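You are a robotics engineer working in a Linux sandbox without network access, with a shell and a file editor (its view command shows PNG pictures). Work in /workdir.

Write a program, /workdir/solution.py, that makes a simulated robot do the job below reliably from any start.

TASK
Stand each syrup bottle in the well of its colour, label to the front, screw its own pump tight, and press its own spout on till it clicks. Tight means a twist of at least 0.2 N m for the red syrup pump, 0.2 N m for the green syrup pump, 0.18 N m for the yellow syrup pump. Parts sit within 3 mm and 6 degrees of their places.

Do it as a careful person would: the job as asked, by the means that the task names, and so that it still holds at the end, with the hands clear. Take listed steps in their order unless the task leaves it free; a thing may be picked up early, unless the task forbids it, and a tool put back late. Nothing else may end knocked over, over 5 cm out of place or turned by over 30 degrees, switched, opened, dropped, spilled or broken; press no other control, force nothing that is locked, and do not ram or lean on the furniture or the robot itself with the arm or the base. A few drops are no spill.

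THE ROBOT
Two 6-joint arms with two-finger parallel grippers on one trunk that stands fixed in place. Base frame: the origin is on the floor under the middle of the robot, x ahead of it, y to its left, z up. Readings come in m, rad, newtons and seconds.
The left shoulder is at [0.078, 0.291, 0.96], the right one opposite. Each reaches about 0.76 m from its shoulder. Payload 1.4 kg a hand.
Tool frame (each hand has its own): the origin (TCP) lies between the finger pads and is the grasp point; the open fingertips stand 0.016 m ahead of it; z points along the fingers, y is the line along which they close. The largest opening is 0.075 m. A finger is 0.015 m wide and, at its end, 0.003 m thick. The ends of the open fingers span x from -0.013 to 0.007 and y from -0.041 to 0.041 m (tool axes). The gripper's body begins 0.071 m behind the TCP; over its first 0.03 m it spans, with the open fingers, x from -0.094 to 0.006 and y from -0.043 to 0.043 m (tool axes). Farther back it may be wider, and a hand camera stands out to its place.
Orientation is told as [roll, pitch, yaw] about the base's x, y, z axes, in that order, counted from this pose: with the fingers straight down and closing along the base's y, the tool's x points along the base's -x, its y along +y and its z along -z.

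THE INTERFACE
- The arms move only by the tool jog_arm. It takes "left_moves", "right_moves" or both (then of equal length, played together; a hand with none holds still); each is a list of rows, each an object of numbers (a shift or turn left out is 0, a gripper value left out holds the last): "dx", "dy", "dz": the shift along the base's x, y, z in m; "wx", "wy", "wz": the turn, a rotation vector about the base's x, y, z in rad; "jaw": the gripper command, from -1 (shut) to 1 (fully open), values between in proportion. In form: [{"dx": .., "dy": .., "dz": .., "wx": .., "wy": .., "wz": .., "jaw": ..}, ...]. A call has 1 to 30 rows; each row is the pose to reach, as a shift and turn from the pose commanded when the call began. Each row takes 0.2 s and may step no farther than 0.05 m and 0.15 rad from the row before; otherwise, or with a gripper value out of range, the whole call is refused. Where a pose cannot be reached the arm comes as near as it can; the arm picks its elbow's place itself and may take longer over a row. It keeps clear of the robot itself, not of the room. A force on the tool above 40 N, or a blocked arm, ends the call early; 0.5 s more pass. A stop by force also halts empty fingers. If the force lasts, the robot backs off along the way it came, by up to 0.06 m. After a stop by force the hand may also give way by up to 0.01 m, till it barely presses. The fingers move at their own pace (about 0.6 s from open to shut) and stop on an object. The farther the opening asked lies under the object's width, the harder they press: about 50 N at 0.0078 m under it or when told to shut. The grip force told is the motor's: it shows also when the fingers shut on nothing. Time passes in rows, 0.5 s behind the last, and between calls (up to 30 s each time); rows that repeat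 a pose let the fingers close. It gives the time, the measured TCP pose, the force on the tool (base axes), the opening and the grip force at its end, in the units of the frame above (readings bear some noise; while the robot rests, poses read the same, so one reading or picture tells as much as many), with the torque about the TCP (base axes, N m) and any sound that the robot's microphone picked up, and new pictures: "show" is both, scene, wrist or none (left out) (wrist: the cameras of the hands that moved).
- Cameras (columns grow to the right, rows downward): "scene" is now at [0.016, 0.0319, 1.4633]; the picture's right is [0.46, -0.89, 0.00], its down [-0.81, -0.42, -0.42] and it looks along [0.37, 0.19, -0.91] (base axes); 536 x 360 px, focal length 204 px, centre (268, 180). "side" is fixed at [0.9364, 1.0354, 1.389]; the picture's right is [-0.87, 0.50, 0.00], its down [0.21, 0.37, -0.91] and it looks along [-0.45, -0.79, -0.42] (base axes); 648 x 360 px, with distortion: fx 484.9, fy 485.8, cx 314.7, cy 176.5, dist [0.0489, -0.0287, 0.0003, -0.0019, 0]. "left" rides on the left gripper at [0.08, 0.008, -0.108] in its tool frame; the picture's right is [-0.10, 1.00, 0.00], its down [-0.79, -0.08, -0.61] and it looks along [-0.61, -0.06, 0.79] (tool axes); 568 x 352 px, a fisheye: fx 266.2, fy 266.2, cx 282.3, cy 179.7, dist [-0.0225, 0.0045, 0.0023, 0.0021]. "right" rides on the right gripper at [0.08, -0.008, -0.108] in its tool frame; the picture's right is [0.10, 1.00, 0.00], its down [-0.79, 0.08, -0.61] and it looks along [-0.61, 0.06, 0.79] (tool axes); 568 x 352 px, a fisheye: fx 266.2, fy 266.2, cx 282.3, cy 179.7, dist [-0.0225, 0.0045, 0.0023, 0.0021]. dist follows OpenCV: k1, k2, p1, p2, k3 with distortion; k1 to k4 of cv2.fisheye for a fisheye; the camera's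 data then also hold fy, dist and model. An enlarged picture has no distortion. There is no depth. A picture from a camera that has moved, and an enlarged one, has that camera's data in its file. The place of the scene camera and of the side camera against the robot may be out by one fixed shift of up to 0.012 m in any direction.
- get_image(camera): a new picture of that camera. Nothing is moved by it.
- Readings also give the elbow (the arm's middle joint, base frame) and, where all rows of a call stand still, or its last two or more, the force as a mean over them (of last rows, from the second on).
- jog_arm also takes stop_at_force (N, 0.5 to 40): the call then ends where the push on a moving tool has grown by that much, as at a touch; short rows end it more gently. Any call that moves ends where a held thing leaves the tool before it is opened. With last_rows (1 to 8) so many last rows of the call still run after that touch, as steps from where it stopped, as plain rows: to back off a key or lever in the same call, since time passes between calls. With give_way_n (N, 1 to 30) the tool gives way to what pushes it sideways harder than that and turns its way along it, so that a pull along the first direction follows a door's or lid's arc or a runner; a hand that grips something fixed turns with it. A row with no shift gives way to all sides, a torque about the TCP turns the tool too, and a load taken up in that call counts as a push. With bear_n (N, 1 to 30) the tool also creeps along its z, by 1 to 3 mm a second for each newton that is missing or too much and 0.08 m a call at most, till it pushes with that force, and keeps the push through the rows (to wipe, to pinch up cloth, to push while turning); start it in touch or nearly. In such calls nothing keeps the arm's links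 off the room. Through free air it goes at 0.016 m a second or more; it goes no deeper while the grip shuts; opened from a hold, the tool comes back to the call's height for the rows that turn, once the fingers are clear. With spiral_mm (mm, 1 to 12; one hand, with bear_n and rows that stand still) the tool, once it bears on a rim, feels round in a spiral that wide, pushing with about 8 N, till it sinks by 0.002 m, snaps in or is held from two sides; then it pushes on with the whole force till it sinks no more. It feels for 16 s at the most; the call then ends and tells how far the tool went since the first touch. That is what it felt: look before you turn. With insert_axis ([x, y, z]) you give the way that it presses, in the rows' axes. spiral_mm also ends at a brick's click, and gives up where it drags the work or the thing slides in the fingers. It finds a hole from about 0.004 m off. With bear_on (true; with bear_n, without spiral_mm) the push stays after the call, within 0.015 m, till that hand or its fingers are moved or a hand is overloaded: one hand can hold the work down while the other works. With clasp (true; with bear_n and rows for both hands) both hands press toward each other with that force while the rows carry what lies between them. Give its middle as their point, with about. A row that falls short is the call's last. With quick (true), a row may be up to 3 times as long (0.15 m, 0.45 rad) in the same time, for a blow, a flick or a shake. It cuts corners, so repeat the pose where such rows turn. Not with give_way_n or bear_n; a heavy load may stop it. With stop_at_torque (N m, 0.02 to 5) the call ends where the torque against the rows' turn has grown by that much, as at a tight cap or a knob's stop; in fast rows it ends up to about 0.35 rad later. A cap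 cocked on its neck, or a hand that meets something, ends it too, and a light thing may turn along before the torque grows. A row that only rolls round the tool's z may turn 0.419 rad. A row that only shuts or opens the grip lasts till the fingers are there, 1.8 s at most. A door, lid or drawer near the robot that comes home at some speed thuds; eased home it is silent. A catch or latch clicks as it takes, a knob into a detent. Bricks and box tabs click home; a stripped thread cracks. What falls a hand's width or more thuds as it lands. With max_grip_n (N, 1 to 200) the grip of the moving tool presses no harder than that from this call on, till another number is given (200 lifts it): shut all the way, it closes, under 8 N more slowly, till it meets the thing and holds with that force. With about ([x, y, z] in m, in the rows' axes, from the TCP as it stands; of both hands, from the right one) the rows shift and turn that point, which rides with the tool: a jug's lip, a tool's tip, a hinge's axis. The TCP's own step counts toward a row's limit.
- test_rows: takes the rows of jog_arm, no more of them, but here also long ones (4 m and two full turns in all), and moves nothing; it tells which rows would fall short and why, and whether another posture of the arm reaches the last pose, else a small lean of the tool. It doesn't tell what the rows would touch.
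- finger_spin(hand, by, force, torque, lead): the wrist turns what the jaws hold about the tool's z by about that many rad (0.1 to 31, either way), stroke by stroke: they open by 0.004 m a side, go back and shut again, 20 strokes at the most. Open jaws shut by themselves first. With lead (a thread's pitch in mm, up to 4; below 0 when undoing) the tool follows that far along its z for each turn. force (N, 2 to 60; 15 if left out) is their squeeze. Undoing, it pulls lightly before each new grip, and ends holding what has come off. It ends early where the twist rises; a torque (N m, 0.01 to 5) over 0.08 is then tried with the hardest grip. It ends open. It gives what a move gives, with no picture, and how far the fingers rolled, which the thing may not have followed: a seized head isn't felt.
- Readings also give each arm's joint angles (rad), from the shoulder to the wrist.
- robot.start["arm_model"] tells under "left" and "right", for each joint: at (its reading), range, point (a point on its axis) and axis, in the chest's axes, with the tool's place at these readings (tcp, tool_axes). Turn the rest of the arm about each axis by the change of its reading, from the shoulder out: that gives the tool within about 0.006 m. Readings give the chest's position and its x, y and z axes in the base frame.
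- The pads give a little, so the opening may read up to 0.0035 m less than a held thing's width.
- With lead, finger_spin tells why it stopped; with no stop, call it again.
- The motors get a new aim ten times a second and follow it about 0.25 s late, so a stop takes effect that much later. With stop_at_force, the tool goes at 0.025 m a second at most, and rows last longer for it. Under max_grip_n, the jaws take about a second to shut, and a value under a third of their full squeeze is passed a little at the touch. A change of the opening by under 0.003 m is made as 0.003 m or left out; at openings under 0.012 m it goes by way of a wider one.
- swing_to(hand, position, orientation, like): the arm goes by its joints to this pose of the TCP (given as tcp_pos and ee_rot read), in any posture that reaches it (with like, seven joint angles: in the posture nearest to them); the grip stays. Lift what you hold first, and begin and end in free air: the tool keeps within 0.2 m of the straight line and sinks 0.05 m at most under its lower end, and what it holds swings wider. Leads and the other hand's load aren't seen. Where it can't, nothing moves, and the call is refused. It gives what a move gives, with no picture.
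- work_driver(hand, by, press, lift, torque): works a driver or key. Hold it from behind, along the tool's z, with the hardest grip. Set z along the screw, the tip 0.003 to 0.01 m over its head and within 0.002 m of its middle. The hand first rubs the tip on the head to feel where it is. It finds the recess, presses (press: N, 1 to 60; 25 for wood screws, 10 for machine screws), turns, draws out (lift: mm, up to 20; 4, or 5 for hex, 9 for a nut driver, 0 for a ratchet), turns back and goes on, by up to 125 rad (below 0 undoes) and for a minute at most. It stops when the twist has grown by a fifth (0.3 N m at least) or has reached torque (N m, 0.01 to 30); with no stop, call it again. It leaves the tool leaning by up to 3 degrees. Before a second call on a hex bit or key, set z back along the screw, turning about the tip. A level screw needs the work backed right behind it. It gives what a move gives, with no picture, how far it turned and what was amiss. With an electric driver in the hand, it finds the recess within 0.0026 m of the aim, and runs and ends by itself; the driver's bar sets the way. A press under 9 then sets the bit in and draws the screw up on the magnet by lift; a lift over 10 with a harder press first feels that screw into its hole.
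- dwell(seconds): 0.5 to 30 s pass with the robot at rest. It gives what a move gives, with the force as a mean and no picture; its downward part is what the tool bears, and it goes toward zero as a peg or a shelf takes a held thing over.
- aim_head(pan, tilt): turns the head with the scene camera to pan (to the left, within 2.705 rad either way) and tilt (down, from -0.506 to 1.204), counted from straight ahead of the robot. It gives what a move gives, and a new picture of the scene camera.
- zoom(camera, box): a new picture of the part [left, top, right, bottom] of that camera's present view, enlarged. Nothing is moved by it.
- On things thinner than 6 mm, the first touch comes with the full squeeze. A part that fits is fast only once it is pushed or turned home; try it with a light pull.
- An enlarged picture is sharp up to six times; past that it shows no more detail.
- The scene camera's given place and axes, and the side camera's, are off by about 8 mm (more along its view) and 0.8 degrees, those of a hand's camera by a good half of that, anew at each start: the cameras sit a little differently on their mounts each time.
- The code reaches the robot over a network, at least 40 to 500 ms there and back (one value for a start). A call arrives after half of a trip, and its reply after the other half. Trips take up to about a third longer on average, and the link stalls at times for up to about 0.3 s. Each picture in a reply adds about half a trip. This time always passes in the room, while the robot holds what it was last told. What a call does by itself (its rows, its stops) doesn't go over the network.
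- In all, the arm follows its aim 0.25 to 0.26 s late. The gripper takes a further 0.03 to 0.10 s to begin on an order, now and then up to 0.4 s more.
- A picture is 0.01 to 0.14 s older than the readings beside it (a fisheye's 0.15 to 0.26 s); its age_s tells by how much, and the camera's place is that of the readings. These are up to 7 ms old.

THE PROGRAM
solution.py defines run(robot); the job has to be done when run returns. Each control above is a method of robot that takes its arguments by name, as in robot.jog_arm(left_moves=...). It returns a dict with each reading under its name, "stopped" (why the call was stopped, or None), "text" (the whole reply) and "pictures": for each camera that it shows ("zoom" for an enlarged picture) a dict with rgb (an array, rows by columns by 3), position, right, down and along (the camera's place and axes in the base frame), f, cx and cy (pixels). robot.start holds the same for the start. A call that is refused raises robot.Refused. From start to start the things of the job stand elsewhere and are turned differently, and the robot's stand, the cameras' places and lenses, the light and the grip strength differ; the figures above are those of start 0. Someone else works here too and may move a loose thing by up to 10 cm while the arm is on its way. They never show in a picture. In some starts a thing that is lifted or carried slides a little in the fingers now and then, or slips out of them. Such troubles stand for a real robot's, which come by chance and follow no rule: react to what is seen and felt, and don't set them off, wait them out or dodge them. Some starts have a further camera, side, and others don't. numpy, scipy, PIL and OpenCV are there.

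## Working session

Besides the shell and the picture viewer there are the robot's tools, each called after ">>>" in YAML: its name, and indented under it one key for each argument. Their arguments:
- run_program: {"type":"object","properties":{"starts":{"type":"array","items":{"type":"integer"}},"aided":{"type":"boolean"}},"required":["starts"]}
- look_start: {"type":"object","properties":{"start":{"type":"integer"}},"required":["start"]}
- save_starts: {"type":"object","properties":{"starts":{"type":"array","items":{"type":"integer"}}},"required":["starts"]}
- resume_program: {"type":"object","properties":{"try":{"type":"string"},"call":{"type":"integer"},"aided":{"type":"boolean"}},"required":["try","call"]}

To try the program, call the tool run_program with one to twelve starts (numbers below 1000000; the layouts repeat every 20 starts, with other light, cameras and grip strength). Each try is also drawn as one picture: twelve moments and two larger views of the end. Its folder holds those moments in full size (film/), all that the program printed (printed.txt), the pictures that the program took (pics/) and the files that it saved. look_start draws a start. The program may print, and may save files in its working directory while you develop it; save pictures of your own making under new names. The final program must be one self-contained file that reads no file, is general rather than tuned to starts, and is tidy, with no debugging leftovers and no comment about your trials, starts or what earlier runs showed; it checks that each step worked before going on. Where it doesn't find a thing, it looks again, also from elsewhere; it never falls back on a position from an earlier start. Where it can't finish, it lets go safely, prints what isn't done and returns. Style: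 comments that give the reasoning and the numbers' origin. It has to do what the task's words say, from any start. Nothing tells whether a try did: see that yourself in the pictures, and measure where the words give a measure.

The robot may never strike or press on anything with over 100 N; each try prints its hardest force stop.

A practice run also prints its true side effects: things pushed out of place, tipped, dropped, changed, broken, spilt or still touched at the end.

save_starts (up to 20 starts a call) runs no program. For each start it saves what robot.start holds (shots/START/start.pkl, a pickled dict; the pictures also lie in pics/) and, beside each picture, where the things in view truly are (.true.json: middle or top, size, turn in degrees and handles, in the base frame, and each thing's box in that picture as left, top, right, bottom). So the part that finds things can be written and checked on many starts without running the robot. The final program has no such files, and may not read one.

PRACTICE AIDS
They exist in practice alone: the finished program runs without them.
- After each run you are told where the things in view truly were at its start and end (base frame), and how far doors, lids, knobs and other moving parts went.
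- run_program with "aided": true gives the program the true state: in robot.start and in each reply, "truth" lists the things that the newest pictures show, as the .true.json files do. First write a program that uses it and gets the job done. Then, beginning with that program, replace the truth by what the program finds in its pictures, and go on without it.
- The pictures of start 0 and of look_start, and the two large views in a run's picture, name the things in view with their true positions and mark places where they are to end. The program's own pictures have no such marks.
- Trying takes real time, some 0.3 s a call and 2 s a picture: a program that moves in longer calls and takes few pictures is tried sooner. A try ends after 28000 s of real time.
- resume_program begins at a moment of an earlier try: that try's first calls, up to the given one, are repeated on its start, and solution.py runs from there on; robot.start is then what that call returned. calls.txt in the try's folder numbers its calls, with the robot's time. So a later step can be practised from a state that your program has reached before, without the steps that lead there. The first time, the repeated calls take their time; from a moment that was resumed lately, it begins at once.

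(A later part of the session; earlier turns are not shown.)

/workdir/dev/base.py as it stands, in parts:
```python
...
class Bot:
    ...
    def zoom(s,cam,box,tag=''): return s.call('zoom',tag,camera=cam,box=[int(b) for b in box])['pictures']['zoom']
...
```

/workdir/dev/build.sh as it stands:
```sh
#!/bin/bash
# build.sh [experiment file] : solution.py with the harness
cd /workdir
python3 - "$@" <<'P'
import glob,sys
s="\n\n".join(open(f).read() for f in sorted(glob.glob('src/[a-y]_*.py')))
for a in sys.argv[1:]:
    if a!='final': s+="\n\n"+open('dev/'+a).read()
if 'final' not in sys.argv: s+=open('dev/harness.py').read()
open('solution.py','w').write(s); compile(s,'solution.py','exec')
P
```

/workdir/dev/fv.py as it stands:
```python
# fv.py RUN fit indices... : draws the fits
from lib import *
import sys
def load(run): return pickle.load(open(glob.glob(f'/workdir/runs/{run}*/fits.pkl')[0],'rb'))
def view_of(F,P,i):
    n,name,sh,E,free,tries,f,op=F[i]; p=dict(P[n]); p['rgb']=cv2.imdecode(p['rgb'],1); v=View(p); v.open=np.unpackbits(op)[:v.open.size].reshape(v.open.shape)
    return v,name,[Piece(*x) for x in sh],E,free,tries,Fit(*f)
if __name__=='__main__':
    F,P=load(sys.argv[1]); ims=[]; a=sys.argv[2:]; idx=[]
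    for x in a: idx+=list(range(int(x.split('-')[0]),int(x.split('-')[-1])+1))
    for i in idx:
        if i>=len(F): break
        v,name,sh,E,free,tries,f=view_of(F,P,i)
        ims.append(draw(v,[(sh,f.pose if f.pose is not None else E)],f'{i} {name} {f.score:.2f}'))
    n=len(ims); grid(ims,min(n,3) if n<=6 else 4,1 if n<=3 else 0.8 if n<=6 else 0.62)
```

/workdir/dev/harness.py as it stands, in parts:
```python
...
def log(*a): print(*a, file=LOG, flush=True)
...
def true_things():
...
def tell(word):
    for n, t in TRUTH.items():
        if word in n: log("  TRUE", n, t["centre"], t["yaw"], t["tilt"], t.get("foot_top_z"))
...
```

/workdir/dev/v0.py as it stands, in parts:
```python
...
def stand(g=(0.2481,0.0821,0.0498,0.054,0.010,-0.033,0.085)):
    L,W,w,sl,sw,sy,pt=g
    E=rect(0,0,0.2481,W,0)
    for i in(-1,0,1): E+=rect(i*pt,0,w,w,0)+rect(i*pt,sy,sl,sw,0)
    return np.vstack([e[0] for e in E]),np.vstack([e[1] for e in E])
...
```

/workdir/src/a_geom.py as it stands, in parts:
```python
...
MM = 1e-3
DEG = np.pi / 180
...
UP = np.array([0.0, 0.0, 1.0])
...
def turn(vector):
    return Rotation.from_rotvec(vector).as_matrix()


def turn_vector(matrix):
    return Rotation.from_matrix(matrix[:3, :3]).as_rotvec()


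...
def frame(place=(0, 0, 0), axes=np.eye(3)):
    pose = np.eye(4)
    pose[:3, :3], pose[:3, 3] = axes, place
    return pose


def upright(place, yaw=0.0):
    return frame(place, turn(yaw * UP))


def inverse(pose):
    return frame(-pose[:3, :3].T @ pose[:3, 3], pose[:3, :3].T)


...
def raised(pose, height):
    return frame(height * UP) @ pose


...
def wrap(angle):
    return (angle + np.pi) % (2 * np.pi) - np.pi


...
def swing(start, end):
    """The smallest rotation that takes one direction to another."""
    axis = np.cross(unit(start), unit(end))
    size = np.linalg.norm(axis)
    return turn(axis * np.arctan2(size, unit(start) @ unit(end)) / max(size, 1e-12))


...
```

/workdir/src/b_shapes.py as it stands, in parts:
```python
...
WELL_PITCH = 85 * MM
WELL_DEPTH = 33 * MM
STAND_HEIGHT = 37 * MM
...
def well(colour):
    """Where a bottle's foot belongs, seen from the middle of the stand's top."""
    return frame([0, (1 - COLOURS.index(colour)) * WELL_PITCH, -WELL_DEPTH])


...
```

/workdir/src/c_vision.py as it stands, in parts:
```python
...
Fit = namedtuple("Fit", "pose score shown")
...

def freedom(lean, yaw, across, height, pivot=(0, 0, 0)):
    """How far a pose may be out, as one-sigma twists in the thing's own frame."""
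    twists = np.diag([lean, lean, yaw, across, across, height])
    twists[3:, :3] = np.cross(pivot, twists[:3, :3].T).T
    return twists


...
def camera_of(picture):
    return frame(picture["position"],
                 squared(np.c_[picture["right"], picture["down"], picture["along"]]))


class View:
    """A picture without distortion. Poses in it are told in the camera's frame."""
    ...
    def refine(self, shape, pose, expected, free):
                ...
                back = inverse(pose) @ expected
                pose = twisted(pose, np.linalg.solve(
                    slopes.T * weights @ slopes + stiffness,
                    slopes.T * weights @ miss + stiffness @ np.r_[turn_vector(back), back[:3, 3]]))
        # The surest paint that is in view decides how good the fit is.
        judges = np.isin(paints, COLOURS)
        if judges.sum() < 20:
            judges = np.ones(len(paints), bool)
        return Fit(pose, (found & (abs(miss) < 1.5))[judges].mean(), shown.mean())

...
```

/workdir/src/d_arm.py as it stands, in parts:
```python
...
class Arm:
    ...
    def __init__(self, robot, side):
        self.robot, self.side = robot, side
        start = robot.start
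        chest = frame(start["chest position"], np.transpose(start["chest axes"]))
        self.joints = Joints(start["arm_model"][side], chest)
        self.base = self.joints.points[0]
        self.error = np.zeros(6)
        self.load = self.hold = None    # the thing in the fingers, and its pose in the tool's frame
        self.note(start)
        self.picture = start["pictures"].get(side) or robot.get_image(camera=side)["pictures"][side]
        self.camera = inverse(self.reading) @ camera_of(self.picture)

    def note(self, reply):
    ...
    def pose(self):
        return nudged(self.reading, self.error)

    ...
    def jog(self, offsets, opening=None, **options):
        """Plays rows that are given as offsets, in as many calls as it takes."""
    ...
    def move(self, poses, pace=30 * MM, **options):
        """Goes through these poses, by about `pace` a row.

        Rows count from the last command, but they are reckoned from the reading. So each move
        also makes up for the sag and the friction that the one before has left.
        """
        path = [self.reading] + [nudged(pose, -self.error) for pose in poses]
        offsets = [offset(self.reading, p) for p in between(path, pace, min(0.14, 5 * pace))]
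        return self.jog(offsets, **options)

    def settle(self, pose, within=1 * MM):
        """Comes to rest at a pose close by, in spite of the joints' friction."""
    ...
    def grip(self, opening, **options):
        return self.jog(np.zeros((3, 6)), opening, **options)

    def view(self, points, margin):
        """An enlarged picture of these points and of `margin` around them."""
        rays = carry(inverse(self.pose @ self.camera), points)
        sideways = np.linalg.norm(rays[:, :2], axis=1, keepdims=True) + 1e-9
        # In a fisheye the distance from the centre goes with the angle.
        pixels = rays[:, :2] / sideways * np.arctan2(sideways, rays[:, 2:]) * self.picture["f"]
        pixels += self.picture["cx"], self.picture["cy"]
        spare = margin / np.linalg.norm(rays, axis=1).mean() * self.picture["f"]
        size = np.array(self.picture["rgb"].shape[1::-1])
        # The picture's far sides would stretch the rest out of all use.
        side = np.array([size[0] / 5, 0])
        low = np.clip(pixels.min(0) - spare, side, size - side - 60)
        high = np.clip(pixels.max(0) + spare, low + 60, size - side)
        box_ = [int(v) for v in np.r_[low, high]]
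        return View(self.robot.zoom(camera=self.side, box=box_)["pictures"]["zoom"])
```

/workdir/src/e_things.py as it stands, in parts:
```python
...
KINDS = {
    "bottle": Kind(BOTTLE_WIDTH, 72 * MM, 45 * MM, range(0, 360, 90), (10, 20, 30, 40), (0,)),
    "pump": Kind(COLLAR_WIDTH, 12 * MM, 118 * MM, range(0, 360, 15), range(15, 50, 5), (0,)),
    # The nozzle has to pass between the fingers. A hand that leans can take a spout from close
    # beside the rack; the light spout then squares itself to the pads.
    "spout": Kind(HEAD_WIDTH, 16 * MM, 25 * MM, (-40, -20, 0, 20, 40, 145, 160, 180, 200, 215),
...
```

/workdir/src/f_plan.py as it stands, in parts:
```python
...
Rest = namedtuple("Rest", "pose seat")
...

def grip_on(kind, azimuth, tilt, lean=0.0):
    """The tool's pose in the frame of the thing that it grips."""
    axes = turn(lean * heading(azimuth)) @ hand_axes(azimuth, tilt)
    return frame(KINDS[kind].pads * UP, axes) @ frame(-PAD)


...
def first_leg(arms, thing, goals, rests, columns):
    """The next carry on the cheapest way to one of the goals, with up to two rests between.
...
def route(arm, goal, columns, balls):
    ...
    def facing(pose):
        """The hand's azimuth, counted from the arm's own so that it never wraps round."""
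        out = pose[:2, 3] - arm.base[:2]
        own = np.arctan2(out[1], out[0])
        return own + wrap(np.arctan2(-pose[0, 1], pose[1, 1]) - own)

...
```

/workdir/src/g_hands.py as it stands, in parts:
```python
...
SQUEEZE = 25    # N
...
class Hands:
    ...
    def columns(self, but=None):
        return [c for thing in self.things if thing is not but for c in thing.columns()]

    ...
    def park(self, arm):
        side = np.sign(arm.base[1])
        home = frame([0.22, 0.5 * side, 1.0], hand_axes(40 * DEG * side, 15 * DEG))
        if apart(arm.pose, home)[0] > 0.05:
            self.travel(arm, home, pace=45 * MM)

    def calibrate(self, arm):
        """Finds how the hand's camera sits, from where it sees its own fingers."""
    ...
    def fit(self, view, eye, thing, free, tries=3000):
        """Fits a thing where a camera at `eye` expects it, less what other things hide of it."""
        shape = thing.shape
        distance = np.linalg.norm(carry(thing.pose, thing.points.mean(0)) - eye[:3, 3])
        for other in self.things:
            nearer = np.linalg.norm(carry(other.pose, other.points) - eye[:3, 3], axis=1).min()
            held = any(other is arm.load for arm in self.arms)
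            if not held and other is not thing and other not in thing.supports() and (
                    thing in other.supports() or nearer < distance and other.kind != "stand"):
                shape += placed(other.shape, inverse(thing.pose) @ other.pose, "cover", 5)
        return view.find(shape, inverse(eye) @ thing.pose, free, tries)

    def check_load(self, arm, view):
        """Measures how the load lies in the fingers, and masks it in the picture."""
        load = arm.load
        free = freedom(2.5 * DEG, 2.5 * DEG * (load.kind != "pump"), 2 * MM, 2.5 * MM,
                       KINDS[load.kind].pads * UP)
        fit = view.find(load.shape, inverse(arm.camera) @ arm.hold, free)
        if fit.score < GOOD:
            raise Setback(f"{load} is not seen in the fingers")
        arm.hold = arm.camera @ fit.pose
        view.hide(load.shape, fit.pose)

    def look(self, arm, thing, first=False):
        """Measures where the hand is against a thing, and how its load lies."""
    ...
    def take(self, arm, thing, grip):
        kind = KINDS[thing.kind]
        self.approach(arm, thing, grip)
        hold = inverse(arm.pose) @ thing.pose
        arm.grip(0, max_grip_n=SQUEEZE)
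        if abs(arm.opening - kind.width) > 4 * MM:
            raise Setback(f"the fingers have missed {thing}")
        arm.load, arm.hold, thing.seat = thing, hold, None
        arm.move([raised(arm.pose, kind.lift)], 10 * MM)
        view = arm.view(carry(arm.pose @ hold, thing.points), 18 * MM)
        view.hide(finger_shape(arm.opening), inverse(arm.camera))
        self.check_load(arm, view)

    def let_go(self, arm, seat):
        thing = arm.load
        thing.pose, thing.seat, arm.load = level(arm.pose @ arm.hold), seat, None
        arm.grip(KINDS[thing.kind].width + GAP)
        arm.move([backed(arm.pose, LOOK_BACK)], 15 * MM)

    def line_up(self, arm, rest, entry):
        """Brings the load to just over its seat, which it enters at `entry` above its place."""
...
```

View /workdir/start0/pics/000_side.png

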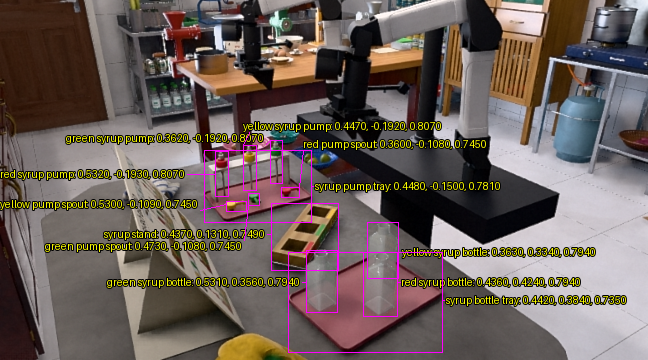

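```bash
cd /workdir && sed -i 's/^WELL_DEPTH = 33 \* MM/WELL_DEPTH = 28 * MM/' src/b_shapes.py && python3 - <<'P'
import re
s=open('src/d_arm.py').read()
s=s.replace('''        self.camera = inverse(self.reading) @ camera_of(self.picture)
''','''        # Where the camera is said to sit in the tool's frame, and where it is found to sit.
        self.mount = self.camera = inverse(self.reading) @ camera_of(self.picture)
''')
s=s.replace('''        return self.jog(offsets, **options)

    def settle''','''        # The arm goes on creeping for about a second after its last step.
        return self.jog(offsets + offsets[-1:] * 3, **options)

    def settle''')
s=s.replace('''        return View(self.robot.zoom(camera=self.side, box=box_)["pictures"]["zoom"])''','''        view = View(self.robot.zoom(camera=self.side, box=box_)["pictures"]["zoom"])
        self.reading = view.camera @ inverse(self.mount)
        return view''')
open('src/d_arm.py','w').write(s)
P
cat > dev/x3.py <<'P'
def experiment(robot):
    H=Hands(robot); 
    for arm in H.arms:
        H.calibrate(arm); H.park(arm)
    robot.aim_head(pan=0.2,tilt=1.0)
    th=true_things(); H.things=list(th.values()); stand=th['stand']
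    def off(tag=''): log('off',tag,(inverse(leg.rest.pose)@arm.pose@arm.hold)[:3,3]*1e3,turn_vector(inverse(leg.rest.pose)@arm.pose@arm.hold)/DEG)
    c='yellow'
    b=th['bottle',c]
    leg=first_leg(H.arms,b,[Rest(stand.pose@well(c),stand)],[],H.columns(b)); arm=leg.arm
    H.take(arm,b,leg.grip)
    H.line_up(arm,leg.rest,WELL_DEPTH); off()
    arm.move([frame([0.002,0.001,0])@raised(leg.rest.pose,30*MM)@inverse(arm.hold)],2*MM); off()
    r=arm.jog(np.zeros((3,6)),bear_n=8,spiral_mm=5,insert_axis=[0,0,-1]); log(r['text']); off()
    H.look(arm,stand); off('seen')
    H.let_go(arm,stand); b.pose=leg.rest.pose
    H.look(arm,b,first=True); tell(c+' syrup bottle'); log((inverse(leg.rest.pose)@b.pose)[:3,3]*1e3)
    p=th['pump',c]
    leg=first_leg(H.arms,p,[Rest(b.pose@upright(0.112*UP,y*DEG),b) for y in range(0,360,15)],[],H.columns(p)); arm=leg.arm
    H.take(arm,p,leg.grip)
    H.line_up(arm,leg.rest,0.103)
    for h in (60,35,15,8,4,0,-4,-8,-12):
        r=arm.move([raised(leg.rest.pose,h*MM)@inverse(arm.hold)],8*MM if h>10 else 2*MM,stop_at_force=8)
        if h in (35,15): H.look(arm,b)
        off(h)
        if r['stopped']: log(r['text']); break
    H.let_go(arm,b)
    H.look(arm,p,first=True); tell('yellow syrup'); log((inverse(b.pose)@p.pose)[:3,3]*1e3)
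    pickle.dump(([(a.camera,a.mount,a.error) for a in H.arms],[(t.kind,t.colour,t.pose) for t in H.things]),open('state.pkl','wb'))
P
dev/build.sh x3.py
```

```text
(no output)
```

>>> run_program:
  starts: [0]
  aided: true

```text
start 0: the program ran to its end; ended at 113 s after 62 calls; force stops 0; side effects: syrup pump yellow is still touched; picture: runs/014_start0/film.png
truly, at the start (base frame, m): syrup stand middle [0.437, 0.131, 0.749], turned -140.0 degrees; red syrup bottle middle [0.436, 0.424, 0.794], turned -83.0 degrees; green syrup bottle middle [0.531, 0.356, 0.794], turned -83.0 degrees; yellow syrup bottle middle [0.363, 0.334, 0.794], turned -83.0 degrees; red syrup pump middle [0.532, -0.193, 0.807], turned -90.0 degrees; red pump spout middle [0.36, -0.108, 0.745], turned -90.0 degrees; green syrup pump middle [0.362, -0.192, 0.807], turned -90.0 degrees; green pump spout middle [0.473, -0.108, 0.745], turned 173.0 degrees; yellow syrup pump middle [0.447, -0.192, 0.807], turned -90.0 degrees; yellow pump spout middle [0.53, -0.109, 0.745], turned -90.0 degrees; syrup bottle tray middle [0.442, 0.384, 0.735], turned -83.0 degrees; syrup pump tray middle [0.448, -0.15, 0.781], turned -90.0 degrees
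truly, at the end (base frame, m): syrup stand middle [0.437, 0.131, 0.749], turned -140.0 degrees; red syrup bottle middle [0.437, 0.424, 0.794], turned -83.0 degrees; green syrup bottle middle [0.531, 0.356, 0.794], turned -83.0 degrees; yellow syrup bottle middle [0.371, 0.076, 0.799], turned -140.0 degrees; red syrup pump middle [0.533, -0.193, 0.807], turned -90.0 degrees; red pump spout middle [0.361, -0.108, 0.745], turned -90.0 degrees; green syrup pump middle [0.363, -0.192, 0.807], turned -90.0 degrees; green pump spout middle [0.473, -0.108, 0.745], turned 173.0 degrees; yellow syrup pump middle [0.372, 0.074, 0.862], turned -31.0 degrees; yellow pump spout middle [0.531, -0.109, 0.745], turned -90.0 degrees; syrup pump tray middle [0.448, -0.15, 0.781], turned -90.0 degrees; syrup bottle tray middle [0.442, 0.384, 0.735], turned -83.0 degrees; syrup bar leaflet middle [0.774, 0.134, 0.863], turned -95.0 degrees
CRASH                    ~~~~~~^^^^^^^
  File "solution.py", line 928, in look
    self.check_load(arm, view)
    ~~~~~~~~~~~~~~~^^^^^^^^^^^
  File "solution.py", line 914, in check_load
    raise Setback(f"{load} is not seen in the fingers")
<run_path>.Setback: the yellow pump is not seen in the fingers
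```

```bash
cd /workdir && cut -c1-330 runs/014_start0/log.txt | sed -n '18,200p'
```

```text
  #19 t30 l n5 to [  1.66   1.61 -10.02] [-0.27  0.12 -0.09] {'stop_at_force': 12} at [361.9 331.6 809.9] w64.0 F [0.7, -0.7, 0.8] T [-0.05, 0.01, -0.01]  
  fit6 #20 fit the yellow bottle f488 score 1.00 shown 0.99 d [-0.17  1.01 -0.5 ] [-0.13  0.08  0.22] 0.14s
  #21 t32 l n4 to [-0.01  0.34 -0.74] [-0.33  0.39 -0.33]  at [362.3 333.6 808.1] w64.0 F [-1.3, -0.8, 0.3] T [0.0, 0.03, -0.02]  
  #22 t33 l n4 to [-0.24 -1.63  0.98] [-0.2   0.04 -0.51]  at [362.6 332.7 808.4] w64.0 F [-0.5, -0.3, -1.0] T [0.0, -0.04, 0.01]  
  #23 t34 l n4 to [-0.54 -0.73  0.68] [ 0.    0.18 -0.05]  at [362.9 331.9 808.4] w64.0 F [-0.1, -0.3, 0.2] T [0.05, 0.05, 0.0]  
  #24 t36 l n4 to [-0.84  0.07  0.68] [0.01 0.12 0.12]  at [363.  331.5 809.9] w64.0 F [-0.5, -0.3, -0.4] T [0.0, -0.04, 0.0]  
  #25 t38 l n3 to [0. 0. 0.] [0. 0. 0.] {'max_grip_n': 25} at [363.9 331.2 810.9] w47.5 F [-0.4, 0.4, 0.5] T [0.05, -0.01, -0.03]  
  #26 t40 l n8 to [ 0.  0. 45.] [0. 0. 0.]  at [363.  331.4 853.6] w47.5 F [0.2, 0.1, -1.8] T [0.0, -0.08, -0.01]  
  fit7 #27 check_load the yellow bottle f485 score 1.00 shown 0.88 d [-0.61 -1.3  -0.52] [-0.49 -0.11 -0.27] 0.13s
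  #28 t44 l n15 to [   9.89 -256.4    14.68] [ -4.96  -0.93 -56.59]  at [374.1  75.1 870.2] w47.5 F [-2.1, 1.0, -0.8] T [-0.01, 0.01, 0.05]  
  fit8 #29 check_load the yellow bottle f344 score 1.00 shown 0.87 d [-0.07 -0.76 -0.03] [-0.45  0.08 -0.78] 0.09s
  fit9 #29 fit the stand f344 score 0.82 shown 0.66 d [-9.07 13.25  5.66] [ 2.52  1.95 -0.54] 0.24s
  #30 t46 l n6 to [  1.93  10.57 -13.77] [ 3.46 -0.57 -0.51]  at [371.9  85.1 857.4] w47.5 F [-0.5, -0.1, -0.1] T [-0.02, 0.02, -0.02]  
  fit10 #31 check_load the yellow bottle f380 score 1.00 shown 0.87 d [ 0.01 -0.07  0.06] [-0.02 -0.06 -0.04] 0.11s
  fit11 #31 fit the stand f380 score 0.75 shown 0.68 d [-0.73  1.1   0.99] [ 0.16 -0.03  0.17] 0.16s
  #32 t49 l n4 to [ 4.62  1.53 -6.31] [ 0.66 -1.2   0.36]  at [376.   87.  851.7] w47.5 F [-0.2, 1.3, 0.2] T [-0.02, 0.0, 0.02]  
  fit12 #33 check_load the yellow bottle f379 score 0.98 shown 0.87 d [0.   0.1  0.02] [ 0.04 -0.    0.17] 0.11s
  fit13 #33 fit the stand f379 score 0.76 shown 0.69 d [-0.1   0.33 -0.67] [-0.02  0.04  0.02] 0.15s
  #34 t50 l n4 to [ 0.6  -0.44 -3.92] [-0.01  0.05 -0.09]  at [377.4  85.8 847. ] w47.5 F [-0.7, 0.9, 0.8] T [-0.01, 0.04, -0.03]  
off  [ 1.67  0.48 30.31] [0.03 0.01 0.1 ]
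  #35 t52 l n5 to [ 0.58  2.01 -0.31] [-0.03  0.02 -0.09]  at [377.9  87.  846.8] w47.5 F [0.5, -0.3, 0.2] T [-0.01, 0.0, -0.02]  
off  [ 1.08  1.63 30.11] [0.03 0.01 0.1 ]
  #36 t70 l n3 to [0. 0. 0.] [0. 0. 0.] {'bear_n': 8, 'spiral_mm': 5, 'insert_axis': [0, 0, -1]} at [373.   81.9 841.9] w47.5 F [3.1, -0.5, 4.7] T [0.08, -0.26, -0.02]  
time_s: 69.5
left_tcp_pos: [0.373, 0.0819, 0.8419]
left_ee_rot: [0.042, -0.285, -0.889]
left_force: [3.1, -0.5, 4.7]
left_mean force: [-1.03, 0.08, 7.97]
left_ft_torque: [0.08, -0.26, -0.02]
left_grip_width: 0.0475
left_gripper_force: 24.4
left_joint angles: [0.623, 0.431, 0.0, 1.855, 0.571, 1.538, -0.253]
left_elbow: [0.166, 0.224, 1.1998]
right_tcp_pos: [0.2168, -0.5007, 0.9999]
right_ee_rot: [-0.009, -0.262, -0.714]
right_force: [0.2, 0.2, -0.2]
right_mean force: [-0.03, 0.16, 0.07]
right_ft_torque: [0.0, 0.03, 0.0]
right_grip_width: 0.04
right_gripper_force: 0.0
right_joint angles: [-0.902, -0.14, 0.0, 1.862, 1.159, 1.531, -0.182]
right_elbow: [0.0499, -0.2869, 1.2211]
left joints allow a turn about the tool's z of: [1.92, -2.269]
the left tool went since the first touch: [-0.0028, -0.0045, -0.0017]
chest position: [-0.0, 0.0002, 0.96]
chest axes: [[1.0, 0.0, 0.0], [0.0, 1.0, 0.0], [0.0, 0.0, 1.0]]
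head pan, tilt: [0.202, 1.0]
off  [ 4.23 -0.96 25.38] [ 3.12 -1.63 -1.09]
  fit14 #37 check_load the yellow bottle f379 score 1.00 shown 0.87 d [-2.3   0.13  0.29] [0.13 1.69 0.04] 0.12s
  fit15 #37 fit the stand f379 score 0.72 shown 0.68 d [ 0.28 -3.   -1.06] [-0.11  0.02 -0.3 ] 0.17s
off seen [ 1.38  2.02 26.57] [ 3.46 -0.01 -0.57]
  #38 t71 l n3 to [0. 0. 0.] [0. 0. 0.]  at [365.3  81.6 840.9] w63.6 F [-0.1, 0.4, -0.2] T [-0.01, -0.03, 0.0]  
  #39 t74 l n9 to [-23.    22.    84.18] [-0. -0.  0.]  at [339.9 103.5 921.7] w63.6 F [-0.4, -0.8, -1.1] T [0.02, -0.01, -0.01]  
  fit16 #40 fit the stand f433 score 0.81 shown 0.97 d [-0.22  2.87  2.06] [-0.01 -0.07  0.15] 0.29s
  fit17 #40 fit the yellow bottle f433 score 1.00 shown 1.00 d [ 0.83 -0.2  -0.2 ] [ 0.16 -0.46 -0.21] 0.10s
  TRUE yellow syrup bottle [0.371, 0.076, 0.799] -140.0 0 [0.739, 0.859]
[ 0.83 -0.2  -0.2 ]
  #41 t79 l n17 to [-114.63  406.36   74.18] [ 5.45  1.47 89.81]  at [224.3 512.3 999.1] w63.6 F [-1.5, -0.4, -1.6] T [0.03, 0.01, -0.04]  
  #42 t83 r n19 to [189.94 307.7  -63.55] [-3.2  -9.95 41.15]  at [ 408.3 -191.8  938.2] w49.9 F [0.8, 0.3, 0.7] T [0.02, 0.0, 0.01]  
  fit18 #43 fit the yellow pump f883 score 0.86 shown 1.00 d [ 2.51 -1.7  -9.57] [-0.5   0.41 -0.  ] 0.16s
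  #44 t86 r n7 to [ 19.44  -0.92 -52.77] [-0.68  0.42 -1.28]  at [ 428.3 -192.3  885.5] w49.9 F [0.3, 0.3, 1.0] T [0.02, 0.01, 0.0]  
  fit19 #45 fit the yellow pump f1075 score 0.73 shown 1.00 d [-0.28 -3.07  3.22] [-0.05  2.36 -0.  ] 0.11s
  #46 t88 r n7 to [ 16.31  -3.27 -27.62] [-0.1   2.77 -0.21] {'stop_at_force': 12} at [ 445.  -196.9  856.9] w49.9 F [-1.6, -0.8, 0.4] T [-0.04, 0.01, 0.0]  
  #47 t90 r n4 to [ 4.14  1.19 -7.55] [0.3  0.23 1.15] {'stop_at_force': 12} at [ 448.3 -196.1  850.5] w49.9 F [-0.8, 0.2, -0.1] T [-0.02, 0.03, -0.03]  
  fit20 #48 fit the yellow pump f850 score 0.61 shown 1.00 d [-1.65 -1.16  0.8 ] [ 0.36  0.39 -0.  ] 0.11s
  #49 t92 r n4 to [-0.98 -0.78 -0.72] [0.44 0.33 0.05]  at [ 447.5 -196.5  849.7] w49.9 F [-0.6, -0.2, 0.4] T [-0.01, -0.01, -0.02]  
  #50 t94 r n3 to [0. 0. 0.] [0. 0. 0.] {'max_grip_n': 25} at [ 447.8 -196.2  849.5] w33.0 F [-1.5, -0.8, 1.3] T [0.0, 0.04, -0.03]  
  #51 t97 r n15 to [  0.   0. 118.] [0. 0. 0.]  at [ 449.9 -196.   965.9] w33.0 F [-0.4, -0.5, -1.4] T [0.04, -0.04, 0.01]  
  fit21 #52 check_load the yellow pump f532 score 0.82 shown 0.79 d [ 1.02  0.55 -0.21] [-1.85 -1.37 -0.  ] 0.08s
  #53 t101 r n15 to [-75.83 263.06  29.43] [ 3.97  2.46 54.33]  at [375.   64.9 995.9] w33.0 F [-1.3, -2.4, -1.8] T [0.02, -0.04, 0.01]  
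  fit22 #54 check_load the yellow pump f448 score 0.86 shown 0.78 d [-0.68 -0.    0.62] [ 1.99  0.45 -0.  ] 0.07s
  fit23 #54 fit the stand f448 score 0.94 shown 0.65 d [-0.5   7.49  6.  ] [ 1.24 -0.94  4.63] 0.28s
  fit24 #54 fit the yellow bottle f448 score 0.87 shown 0.79 d [-1.15 -0.26  0.07] [-0.05  0.03 -0.03] 0.08s
  #55 t104 r n6 to [  3.85   1.13 -10.1 ] [-0.36 -3.32  5.08]  at [374.7  66.3 983.4] w33.0 F [2.0, 2.2, 1.1] T [0.0, 0.05, 0.0]  
  fit25 #56 check_load the yellow pump f500 score 0.91 shown 0.78 d [-0.27 -0.   -0.07] [-0.01  0.63  0.  ] 0.08s
  fit26 #56 fit the stand f500 score 0.98 shown 0.71 d [-1.39 -0.16  1.23] [ 0.06 -0.09  0.28] 0.18s
  fit27 #56 fit the yellow bottle f500 score 0.89 shown 0.79 d [-0.32 -0.12  0.08] [-0.01  0.06 -0.13] 0.09s
  #57 t106 r n4 to [ 3.26  0.44 -2.  ] [ 1.06 -1.74  0.09]  at [377.6  67.1 981.4] w33.0 F [2.7, 3.0, -0.3] T [0.0, 0.03, -0.03]  
  fit28 #58 check_load the yellow pump f502 score 0.84 shown 0.78 d [ 0.05 -0.01  0.23] [ 0.02 -0.7  -0.  ] 0.09s
  fit29 #58 fit the stand f502 score 1.00 shown 0.67 d [ 1.   -0.26  0.24] [-0.06 -0.22 -0.08] 0.19s
  fit30 #58 fit the yellow bottle f502 score 0.97 shown 0.74 d [ 0.09 -0.09  0.03] [-0.05  0.06  0.06] 0.08s
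  #59 t108 r n4 to [ 0.34 -0.3  -2.76] [-0.61  0.22 -0.26]  at [378.7  68.3 981.7] w33.0 F [-1.5, -1.8, -1.2] T [0.03, 0.0, 0.03]  
  #60 t111 r n10 to [ -1.14  -0.51 -49.22] [-0.81  0.73 -0.08] {'stop_at_force': 8} at [377.8  66.8 934.7] w33.0 F [0.3, 0.2, 1.1] T [-0.01, 0.04, -0.02]  
off 60 [-0.76 -0.74 62.21] [0.05 0.25 0.13]
  #61 t113 r n7 to [ -0.24   0.99 -27.22] [ 0.19 -0.17 -0.13] {'stop_at_force': 8} at [377.5  67.8 906.3] w33.0 F [0.1, 0.5, 0.9] T [-0.01, 0.06, -0.02]  
  fit31 #62 check_load the yellow pump f488 score 0.47 shown 0.78 d [ 0.2  -1.2   0.25] [-2.61 -0.92  0.  ] 0.08s
Traceback (most recent call last):
  File "solution.py", line 1089, in run
    try: _run(Spy(robot))
         ~~~~^^^^^^^^^^^^
  File "solution.py", line 1020, in experiment
    if h in (35,15): H.look(arm,b)
                     ~~~~~~^^^^^^^
  File "solution.py", line 928, in look
    self.check_load(arm, view)
    ~~~~~~~~~~~~~~~^^^^^^^^^^^
  File "solution.py", line 914, in check_load
    raise Setback(f"{load} is not seen in the fingers")
<run_path>.Setback: the yellow pump is not seen in the fingers
```

```bash
cd /workdir && ls runs/013_start0 && head -c 1200 runs/013_start0/calls.txt; echo; cut -c1-260 runs/013_start0/log.txt | head -30; cd dev; python3 fv.py 014 14 18 20 21 28 31
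```

```text
calls.txt
film
film.png
fits.pkl
log.txt
pics
printed.txt
solution.py
1 1.8 s jog_arm
2 2.9 s dwell
3 4.0 s dwell
4 5.1 s dwell
5 6.2 s dwell
6 7.0 s jog_arm
7 8.1 s dwell
8 9.2 s dwell
9 10.3 s dwell
10 11.4 s dwell
11 12.2 s jog_arm
12 13.4 s dwell
13 14.4 s dwell
14 15.6 s dwell
15 16.6 s dwell
16 17.5 s jog_arm
17 18.6 s dwell
18 19.6 s dwell
19 20.8 s dwell
20 21.9 s dwell
21 22.7 s jog_arm
22 23.8 s dwell
23 24.9 s dwell
24 26.0 s dwell
25 27.1 s dwell
26 27.9 s jog_arm
27 29.0 s dwell
28 30.1 s dwell
29 31.2 s dwell
30 32.3 s dwell
31 33.1 s jog_arm
32 34.2 s dwell
33 35.3 s dwell
34 36.4 s dwell
35 37.5 s dwell
36 38.3 s jog_arm
37 39.4 s dwell
38 40.5 s dwell
39 41.6 s dwell
40 42.7 s dwell
41 43.5 s jog_arm
42 44.6 s dwell
43 45.7 s dwell
44 46.8 s dwell
45 47.9 s dwell
46 48.7 s jog_arm
47 49.8 s dwell
48 50.9 s dwell
49 52.0 s dwell
50 53.1 s dwell
51 54.7 s jog_arm
52 55.8 s dwell
53 56.9 s dwell
54 58.0 s dwell
55 59.1 s dwell
56 60.3 s jog_arm
57 61.4 s dwell
58 62.5 s dwell
59 63.6 s dwell
60 64.7 s dwell
61 68.3 s jog_arm
62 69.4 s dwell
63 70.6 s dwell
64 71.7 s dwell
65 72.8 s dwell
66 74.0 s jog_arm
67 75.1 s dwell
68 76.2 s dwell
69 77.3 s dwell
70 78.4 s dwell
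71 79.4 s jog_arm
72 80.5 s dwell
73 81.7 s dwell
74 82.8 s dwell
75 
arrive 0.0[-7.5,,1.8,,0.8] 1.1[-2.8  0.9  0.7] 2.2[-2.7  0.9  0.8] 3.3[-2.6  0.9  0.8] 4.4[-2.6  0.9  0.9] [0.5 0.6 0.8]
[2. 0. 0.] n1 0.8[-2.5,,1.,,,0.9] 1.9[-2.3  1.   1. ] 3.0[-2.2  1.   1. ] 4.1[-2.1  1.   1.1] 5.2[-2.   1.   1.1] [0.5 0.4 0.7]
[2. 0. 0.] n1 0.8[-2.5,,1.1,-0.2] 2.0[-2.4  1.4 -0.1] 3.0[-2.3  1.4 -0.1] 4.2[-2.3  1.5  0. ] 5.2[-2.2  1.5  0. ] [0.5 0.4 0.7]
[-2.  0.  0.] n1 0.9[-1.7,,1.4,-1.1] 2.0[-1.9  1.3 -1.3] 3.0[-1.9  1.3 -1.3] 4.2[-2.   1.4 -1.3] 5.3[-2.   1.4 -1.4] [0.6 0.6 0.7]
[-2.  0.  0.] n1 0.8[-1.3,,1.6,-1.6] 1.9[-1.3  1.6 -1.6] 3.0[-1.4  1.6 -1.6] 4.1[-1.4  1.6 -1.6] 5.2[-1.4  1.6 -1.6] [0.6 0.7 0.6]
[0. 2. 0.] n1 0.8[-2.4,,1.1,-1.9] 1.9[-2.5  0.9 -2. ] 3.0[-2.5  0.9 -2. ] 4.1[-2.6  1.  -2. ] 5.2[-2.6  1.  -2. ] [0.6 0.7 0.7]
[ 0. -2.  0.] n1 0.8[-3.1,,1.4,-1.8] 1.9[-2.4  1.6 -1.9] 3.0[-2.5  1.6 -1.9] 4.1[-2.5  1.6 -1.9] 5.2[-2.6  1.6 -1.8] [0.6 0.5 0.6]
[ 0.  0. -3.] n1 0.8[-2.2,,1.2,-0.5] 1.9[-1.7  1.  -0.6] 3.0[-1.8  1.  -0.6] 4.1[-1.8  1.  -0.7] 5.2[-1.8  1.  -0.7] [0.4 0.3 0.5]
[ 0.  0. -3.] n1 0.8[-3.,,,1.2,-0.6] 1.9[-2.6  1.  -0.5] 3.0[-2.6  1.  -0.6] 4.1[-2.7  1.  -0.6] 5.2[-2.7  1.  -0.7] [0.4 0.4 0.4]
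[  0.   0. -10.] n1 0.8[-3.6,,1.9,,1.4] 1.9[-2.5  1.6  1.5] 3.0[-2.6  1.6  1.4] 4.1[-2.6  1.6  1.3] 5.2[-2.7  1.6  1.2] [0.3 0.2 0.5]
[  0.   0. -10.] n5 1.6[-2.9,,0.5,,1.7] 2.7[-2.7  0.4  1.7] 3.8[-2.8  0.4  1.6] 4.9[-2.8  0.4  1.5] 6.0[-2.9  0.4  1.4] [0.3 0.2 0.3]
[  0.   0. -30.] n3 1.2[-3.8,,1.3,,1.5] 2.3[-2.6  0.8  1.6] 3.4[-2.6  0.8  1.4] 4.5[-2.7  0.8  1.3] 5.6[-2.7  0.8  1.2] [0.3 0.1 0.4]
[  0.   0. -30.] n15 3.6[-1.4,,1.1,,1.4] 4.7[-1.1  1.   1.4] 5.9[-1.2  1.   1.3] 7.0[-1.3  1.   1.2] 8.1[-1.3  1.1  1.1] [0.3 0.1 0.5]
[ 0.  0. 30.] n3 1.2[,2.3,,0.3,-2.6] 2.3[ 0.7  0.7 -2.5] 3.4[ 0.8  0.7 -2.4] 4.5[ 0.8  0.7 -2.3] 5.6[ 0.8  0.7 -2.2] [ 0.1 -0.4  0.6]
[20.  0.  0.] n2 1.0[1.2,0.7,0.6] 2.1[0.8 0.8 0.9] 3.3[0.9 0.7 0.9] 4.4[1.  0.7 0.9] 5.5[1.1 0.7 1. ] [-0.  -0.8  0.8]
[-20.   0.   0.] n10 2.6[-1.2,,1.9,-2.1] 3.7[-1.1  1.8 -2.1] 4.8[-1.2  1.8 -2.1] 5.9[-1.2  1.8 -2. ] 7.0[-1.2  1.8 -2. ] [ 0.4  0.5 -0.2]
[ 0. 20.  0.] n2 1.0[-2.3,,2.2,-1.2] 2.1[-2.3  2.1 -1.2] 3.2[-2.4  2.1 -1.2] 4.3[-2.4  2.2 -1.2] 5.4[-2.4  2.2 -1.2] [0.5 0.6 0.7]
[  0. -20.   0.] n10 2.6[-1.4,,0.1,,0.,] 3.7[-1.3  0.1  0.1] 4.8[-1.2  0.   0.1] 6.0[-1.1 -0.1  0.1] 7.1[-1.1 -0.1  0.2] [-0.1  0.1 -0.6]
[1. 0. 0.] n1 0.8[-2.,,-0.1,,0.2] 1.9[-2.  -0.2  0.2] 3.0[-1.9 -0.2  0.2] 4.1[-1.9 -0.2  0.2] 5.2[-1.8 -0.4  0.4] [-0.1  0.1 -0.6]
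[1. 0. 0.] n1 0.8[-2.4,-0.6,-0.4] 2.0[-2.  -0.7 -0.1] 3.1[-1.9 -0.8 -0.1] 4.2[-1.6 -0.8  0.2] 5.2[-1.6 -0.8  0.2] [-0.1  0.1 -0.4]
[0. 1. 0.] n1 0.9[-1.3,-0.4,,0.2] 2.0[-1.3 -0.4  0.3] 3.0[-1.3 -0.4  0.3] 4.2[-1.2 -0.4  0.3] 5.2[-1.2 -0.4  0.3] [-0.1 -0.1 -0.3]
[0. 1. 0.] n1 0.9[-0.9,-0.8,,0.1] 2.0[-0.9 -0.7  0. ] 3.1[-0.9 -0.7  0. ] 4.2[-0.9 -0.6 -0.1] 5.3[-0.9 -0.6 -0.1] [-0.1  0.1 -0.3]
[0. 0. 0.] n3 1.2[-0.9,-0.6,-0.2] 2.3[-0.9 -0.5 -0.2] 3.4[-0.9 -0.5 -0.2] 4.5[-0.9 -0.5 -0.3] 5.6[-0.9 -0.5 -0.3] [-0.1  0.1 -0.2]
[0. 0. 0.] n3 1.2[-0.9,-0.5,-0.3] 2.3[-0.9 -0.4 -0.4] 3.4[-0.9 -0.4 -0.4] 4.5[-0.9 -0.4 -0.4] 5.6[-0.9 -0.4 -0.4] [-0.1  0.1 -0.2]
```

View /workdir/tmp/a.png

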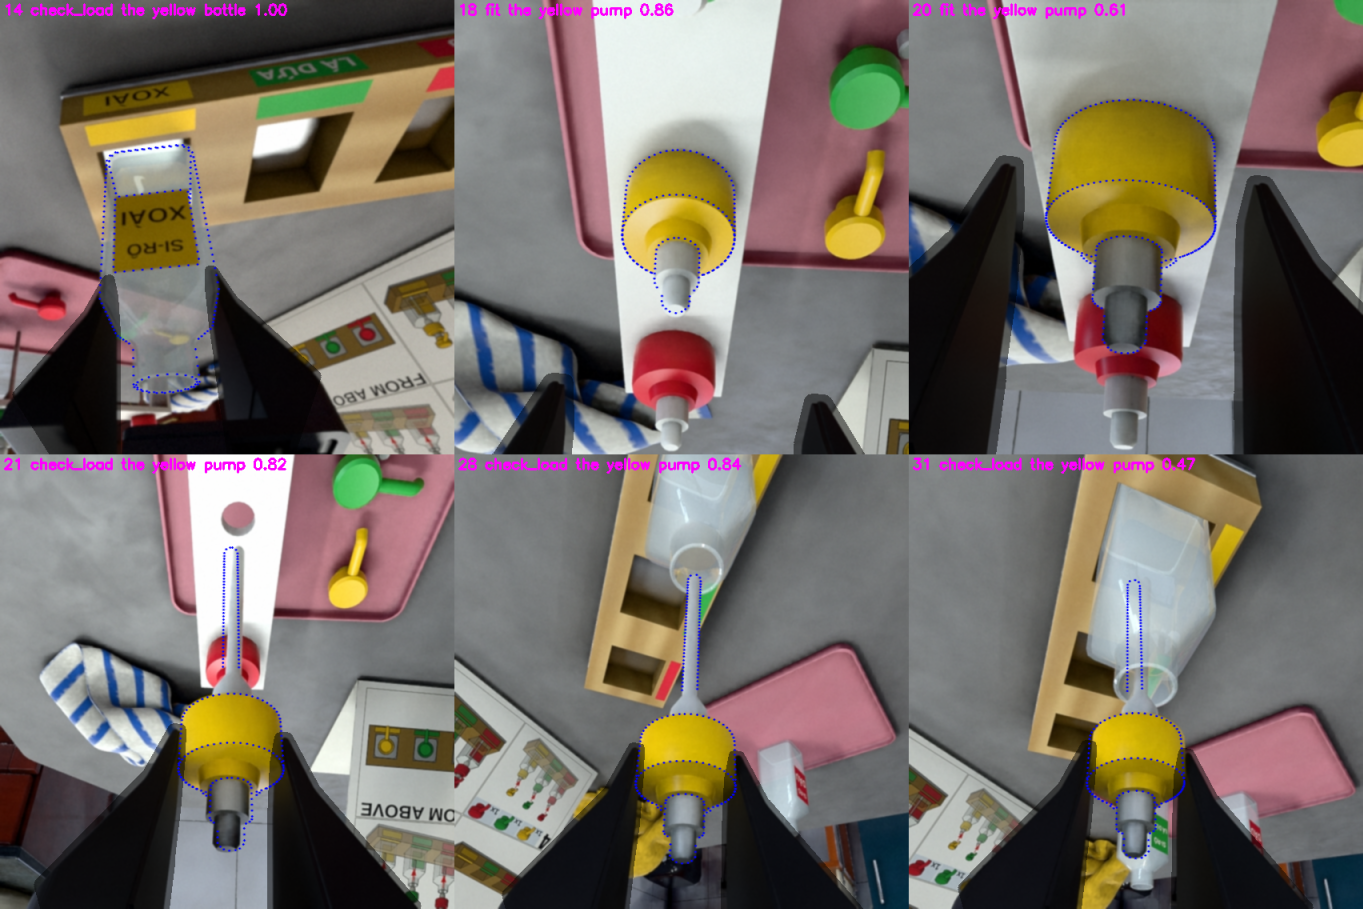

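```bash
cd /workdir && python3 - <<'P'
s=open('src/c_vision.py').read()
s=s.replace('''def freedom(lean, yaw, across, height, pivot=(0, 0, 0)):
    """How far a pose may be out, as one-sigma twists in the thing's own frame."""
    twists = np.diag([lean, lean, yaw, across, across, height])
''','''def freedom(lean, yaw, across, height, pivot=(0, 0, 0), azimuth=0.0):
    """How far a pose may be out, as one-sigma twists in the thing's own frame.

    `lean` and `across` may be pairs, for the axis along the azimuth and the one square to it.
    """
    both = np.ones(2)
    twists = np.kron(np.eye(2), turn(azimuth * UP)) * np.r_[lean * both, yaw, across * both, height]
''')
s=s.replace('''        return Fit(pose, (found & (abs(miss) < 1.5))[judges].mean(), shown.mean())''','''        # From close by, the shapes' own errors of half a millimetre come to more than 1.5 px.
        close = abs(miss) < max(1.5, 0.5 * MM * self.focal / depth)
        return Fit(pose, (found & close)[judges].mean(), shown.mean())''')
open('src/c_vision.py','w').write(s)
s=open('src/g_hands.py').read()
s=s.replace('''        free = freedom(2.5 * DEG, 2.5 * DEG * (load.kind != "pump"), 2 * MM, 2.5 * MM,
                       KINDS[load.kind].pads * UP)
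''','''        # Between flat pads a thing can slide and swing, but hardly shift or lean sideways.
        swung = 0.5 * DEG if load.seat else 2.5 * DEG
        free = freedom((0.6 * DEG, swung), {"bottle": DEG, "pump": 0, "spout": 3 * DEG}[load.kind],
                       (2.5 * MM, 0.6 * MM), 2.5 * MM, KINDS[load.kind].pads * UP,
                       azimuth_of(inverse(arm.hold)))
''')
s=s.replace('''        hold = inverse(arm.pose) @ thing.pose
        arm.grip(0, max_grip_n=SQUEEZE)
''','''        hold = inverse(arm.pose) @ thing.pose
        arm.grip(0, max_grip_n=SQUEEZE)
        # The pads centre the thing and square it to themselves.
        hold[:3, :3] = swing(hold[:3, 2], hold[:3, 2] * [1, 0, 1]) @ hold[:3, :3]
        hold[1, 3] = 0
''')
s=s.replace('''            if not held and other''','''            if not held and other''')
open('src/g_hands.py','w').write(s)
s=open('src/f_plan.py').read()
s=s.replace('''def grip_on(''','''def azimuth_of(hand):
    return np.arctan2(-hand[0, 1], hand[1, 1])


def grip_on(''')
s=s.replace("wrap(np.arctan2(-pose[0, 1], pose[1, 1]) - own)","wrap(azimuth_of(pose) - own)")
open('src/f_plan.py','w').write(s)
P
cat > dev/x3.py <<'P'
def experiment(robot):
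    H=Hands(robot); 
    for arm in H.arms:
        H.calibrate(arm); H.park(arm)
    robot.aim_head(pan=0.2,tilt=1.0)
    th=true_things(); H.things=list(th.values()); stand=th['stand']
    def rel(): return inverse(leg.rest.pose)@arm.pose@arm.hold
    def off(tag=''): log('off',tag,rel()[:3,3]*1e3,turn_vector(rel())/DEG)
    def at(h,x=0,y=0): return leg.rest.pose@frame(np.array([x,y,h])*MM)@inverse(arm.hold)
    for c in ('yellow','green','red'):
        b=th['bottle',c]
        leg=first_leg(H.arms,b,[Rest(stand.pose@well(c),stand)],[],H.columns(b)); arm=leg.arm
        H.take(arm,b,leg.grip)
        H.line_up(arm,leg.rest,WELL_DEPTH); off()
        for x,y in [(1.5,0),(-1.5,0),(0,1.5),(0,-1.5),(1,1),(-1,-1),(2.2,0),(0,2.2),(0,0),(0,0),(0,0)]:
            arm.move([at(31,x,y)],2*MM); arm.move([at(29.5,x,y)],0.5*MM); off((x,y))
            arm.jog([np.r_[0,0,-k*MM,0,0,0] for k in (1,2,3,4,5,6,7,8,8,8,8)]); off('down')
            if (x,y)==(0,0) and rel()[2,3]<24*MM: break
        arm.move([at(-4)],3*MM,stop_at_force=10); off('end')
        H.let_go(arm,stand); b.pose=leg.rest.pose
        H.look(arm,b,first=True); tell(c+' syrup bottle'); log((inverse(leg.rest.pose)@b.pose)[:3,3]*1e3)
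    c='yellow'; b=th['bottle',c]; p=th['pump',c]
    leg=first_leg(H.arms,p,[Rest(b.pose@upright(0.112*UP,y*DEG),b) for y in range(0,360,15)],[],H.columns(p)); arm=leg.arm
    H.take(arm,p,leg.grip)
    H.line_up(arm,leg.rest,0.103); p.seat=b
    for h in (60,35,15,8,4,0,-4,-8,-12):
        r=arm.move([at(h)],8*MM if h>10 else 2*MM,stop_at_force=8)
        if h in (35,15): H.look(arm,b)
        off(h)
        if r['stopped']: log(r['text']); break
    H.let_go(arm,b)
    H.look(arm,p,first=True); tell('yellow syrup'); log((inverse(b.pose)@p.pose)[:3,3]*1e3)
    pickle.dump(([(a.camera,a.mount,a.error) for a in H.arms],[(t.kind,t.colour,t.pose) for t in H.things]),open('state.pkl','wb'))
P
dev/build.sh x3.py
```

```text
(no output)
```

>>> run_program:
  starts: [0]
  aided: true

```text
start 0: the program ran to its end; ended at 140 s after 71 calls; force stops 0; side effects: none; picture: runs/015_start0/film.png
truly, at the start (base frame, m): syrup stand middle [0.437, 0.131, 0.749], turned -140.0 degrees; red syrup bottle middle [0.436, 0.424, 0.794], turned -83.0 degrees; green syrup bottle middle [0.531, 0.356, 0.794], turned -83.0 degrees; yellow syrup bottle middle [0.363, 0.334, 0.794], turned -83.0 degrees; red syrup pump middle [0.532, -0.193, 0.807], turned -90.0 degrees; red pump spout middle [0.36, -0.108, 0.745], turned -90.0 degrees; green syrup pump middle [0.362, -0.192, 0.807], turned -90.0 degrees; green pump spout middle [0.473, -0.108, 0.745], turned 173.0 degrees; yellow syrup pump middle [0.447, -0.192, 0.807], turned -90.0 degrees; yellow pump spout middle [0.53, -0.109, 0.745], turned -90.0 degrees; syrup bottle tray middle [0.442, 0.384, 0.735], turned -83.0 degrees; syrup pump tray middle [0.448, -0.15, 0.781], turned -90.0 degrees
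truly, at the end (base frame, m): syrup stand middle [0.437, 0.131, 0.749], turned -140.0 degrees; red syrup bottle middle [0.437, 0.424, 0.794], turned -83.0 degrees; green syrup bottle middle [0.531, 0.356, 0.794], turned -83.0 degrees; yellow syrup bottle middle [0.392, 0.052, 0.793], turned -140.0 degrees; red syrup pump middle [0.532, -0.193, 0.807], turned -90.0 degrees; red pump spout middle [0.36, -0.108, 0.745], turned -90.0 degrees; green syrup pump middle [0.362, -0.192, 0.807], turned -90.0 degrees; green pump spout middle [0.473, -0.108, 0.745], turned 173.0 degrees; yellow syrup pump middle [0.447, -0.192, 0.807], turned -90.0 degrees; yellow pump spout middle [0.53, -0.109, 0.745], turned -90.0 degrees; syrup pump tray middle [0.448, -0.15, 0.781], turned -90.0 degrees; syrup bottle tray middle [0.442, 0.384, 0.735], turned -83.0 degrees; syrup bar leaflet middle [0.774, 0.134, 0.863], turned -95.0 degrees
CRASH 3, in experiment
    H.look(arm,b,first=True); tell(c+' syrup bottle'); log((inverse(leg.rest.pose)@b.pose)[:3,3]*1e3)
    ~~~~~~^^^^^^^^^^^^^^^^^^
  File "solution.py", line 959, in look
    raise Lost(f"{thing} is not seen in the stand")
<run_path>.Lost: the yellow bottle is not seen in the stand
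```

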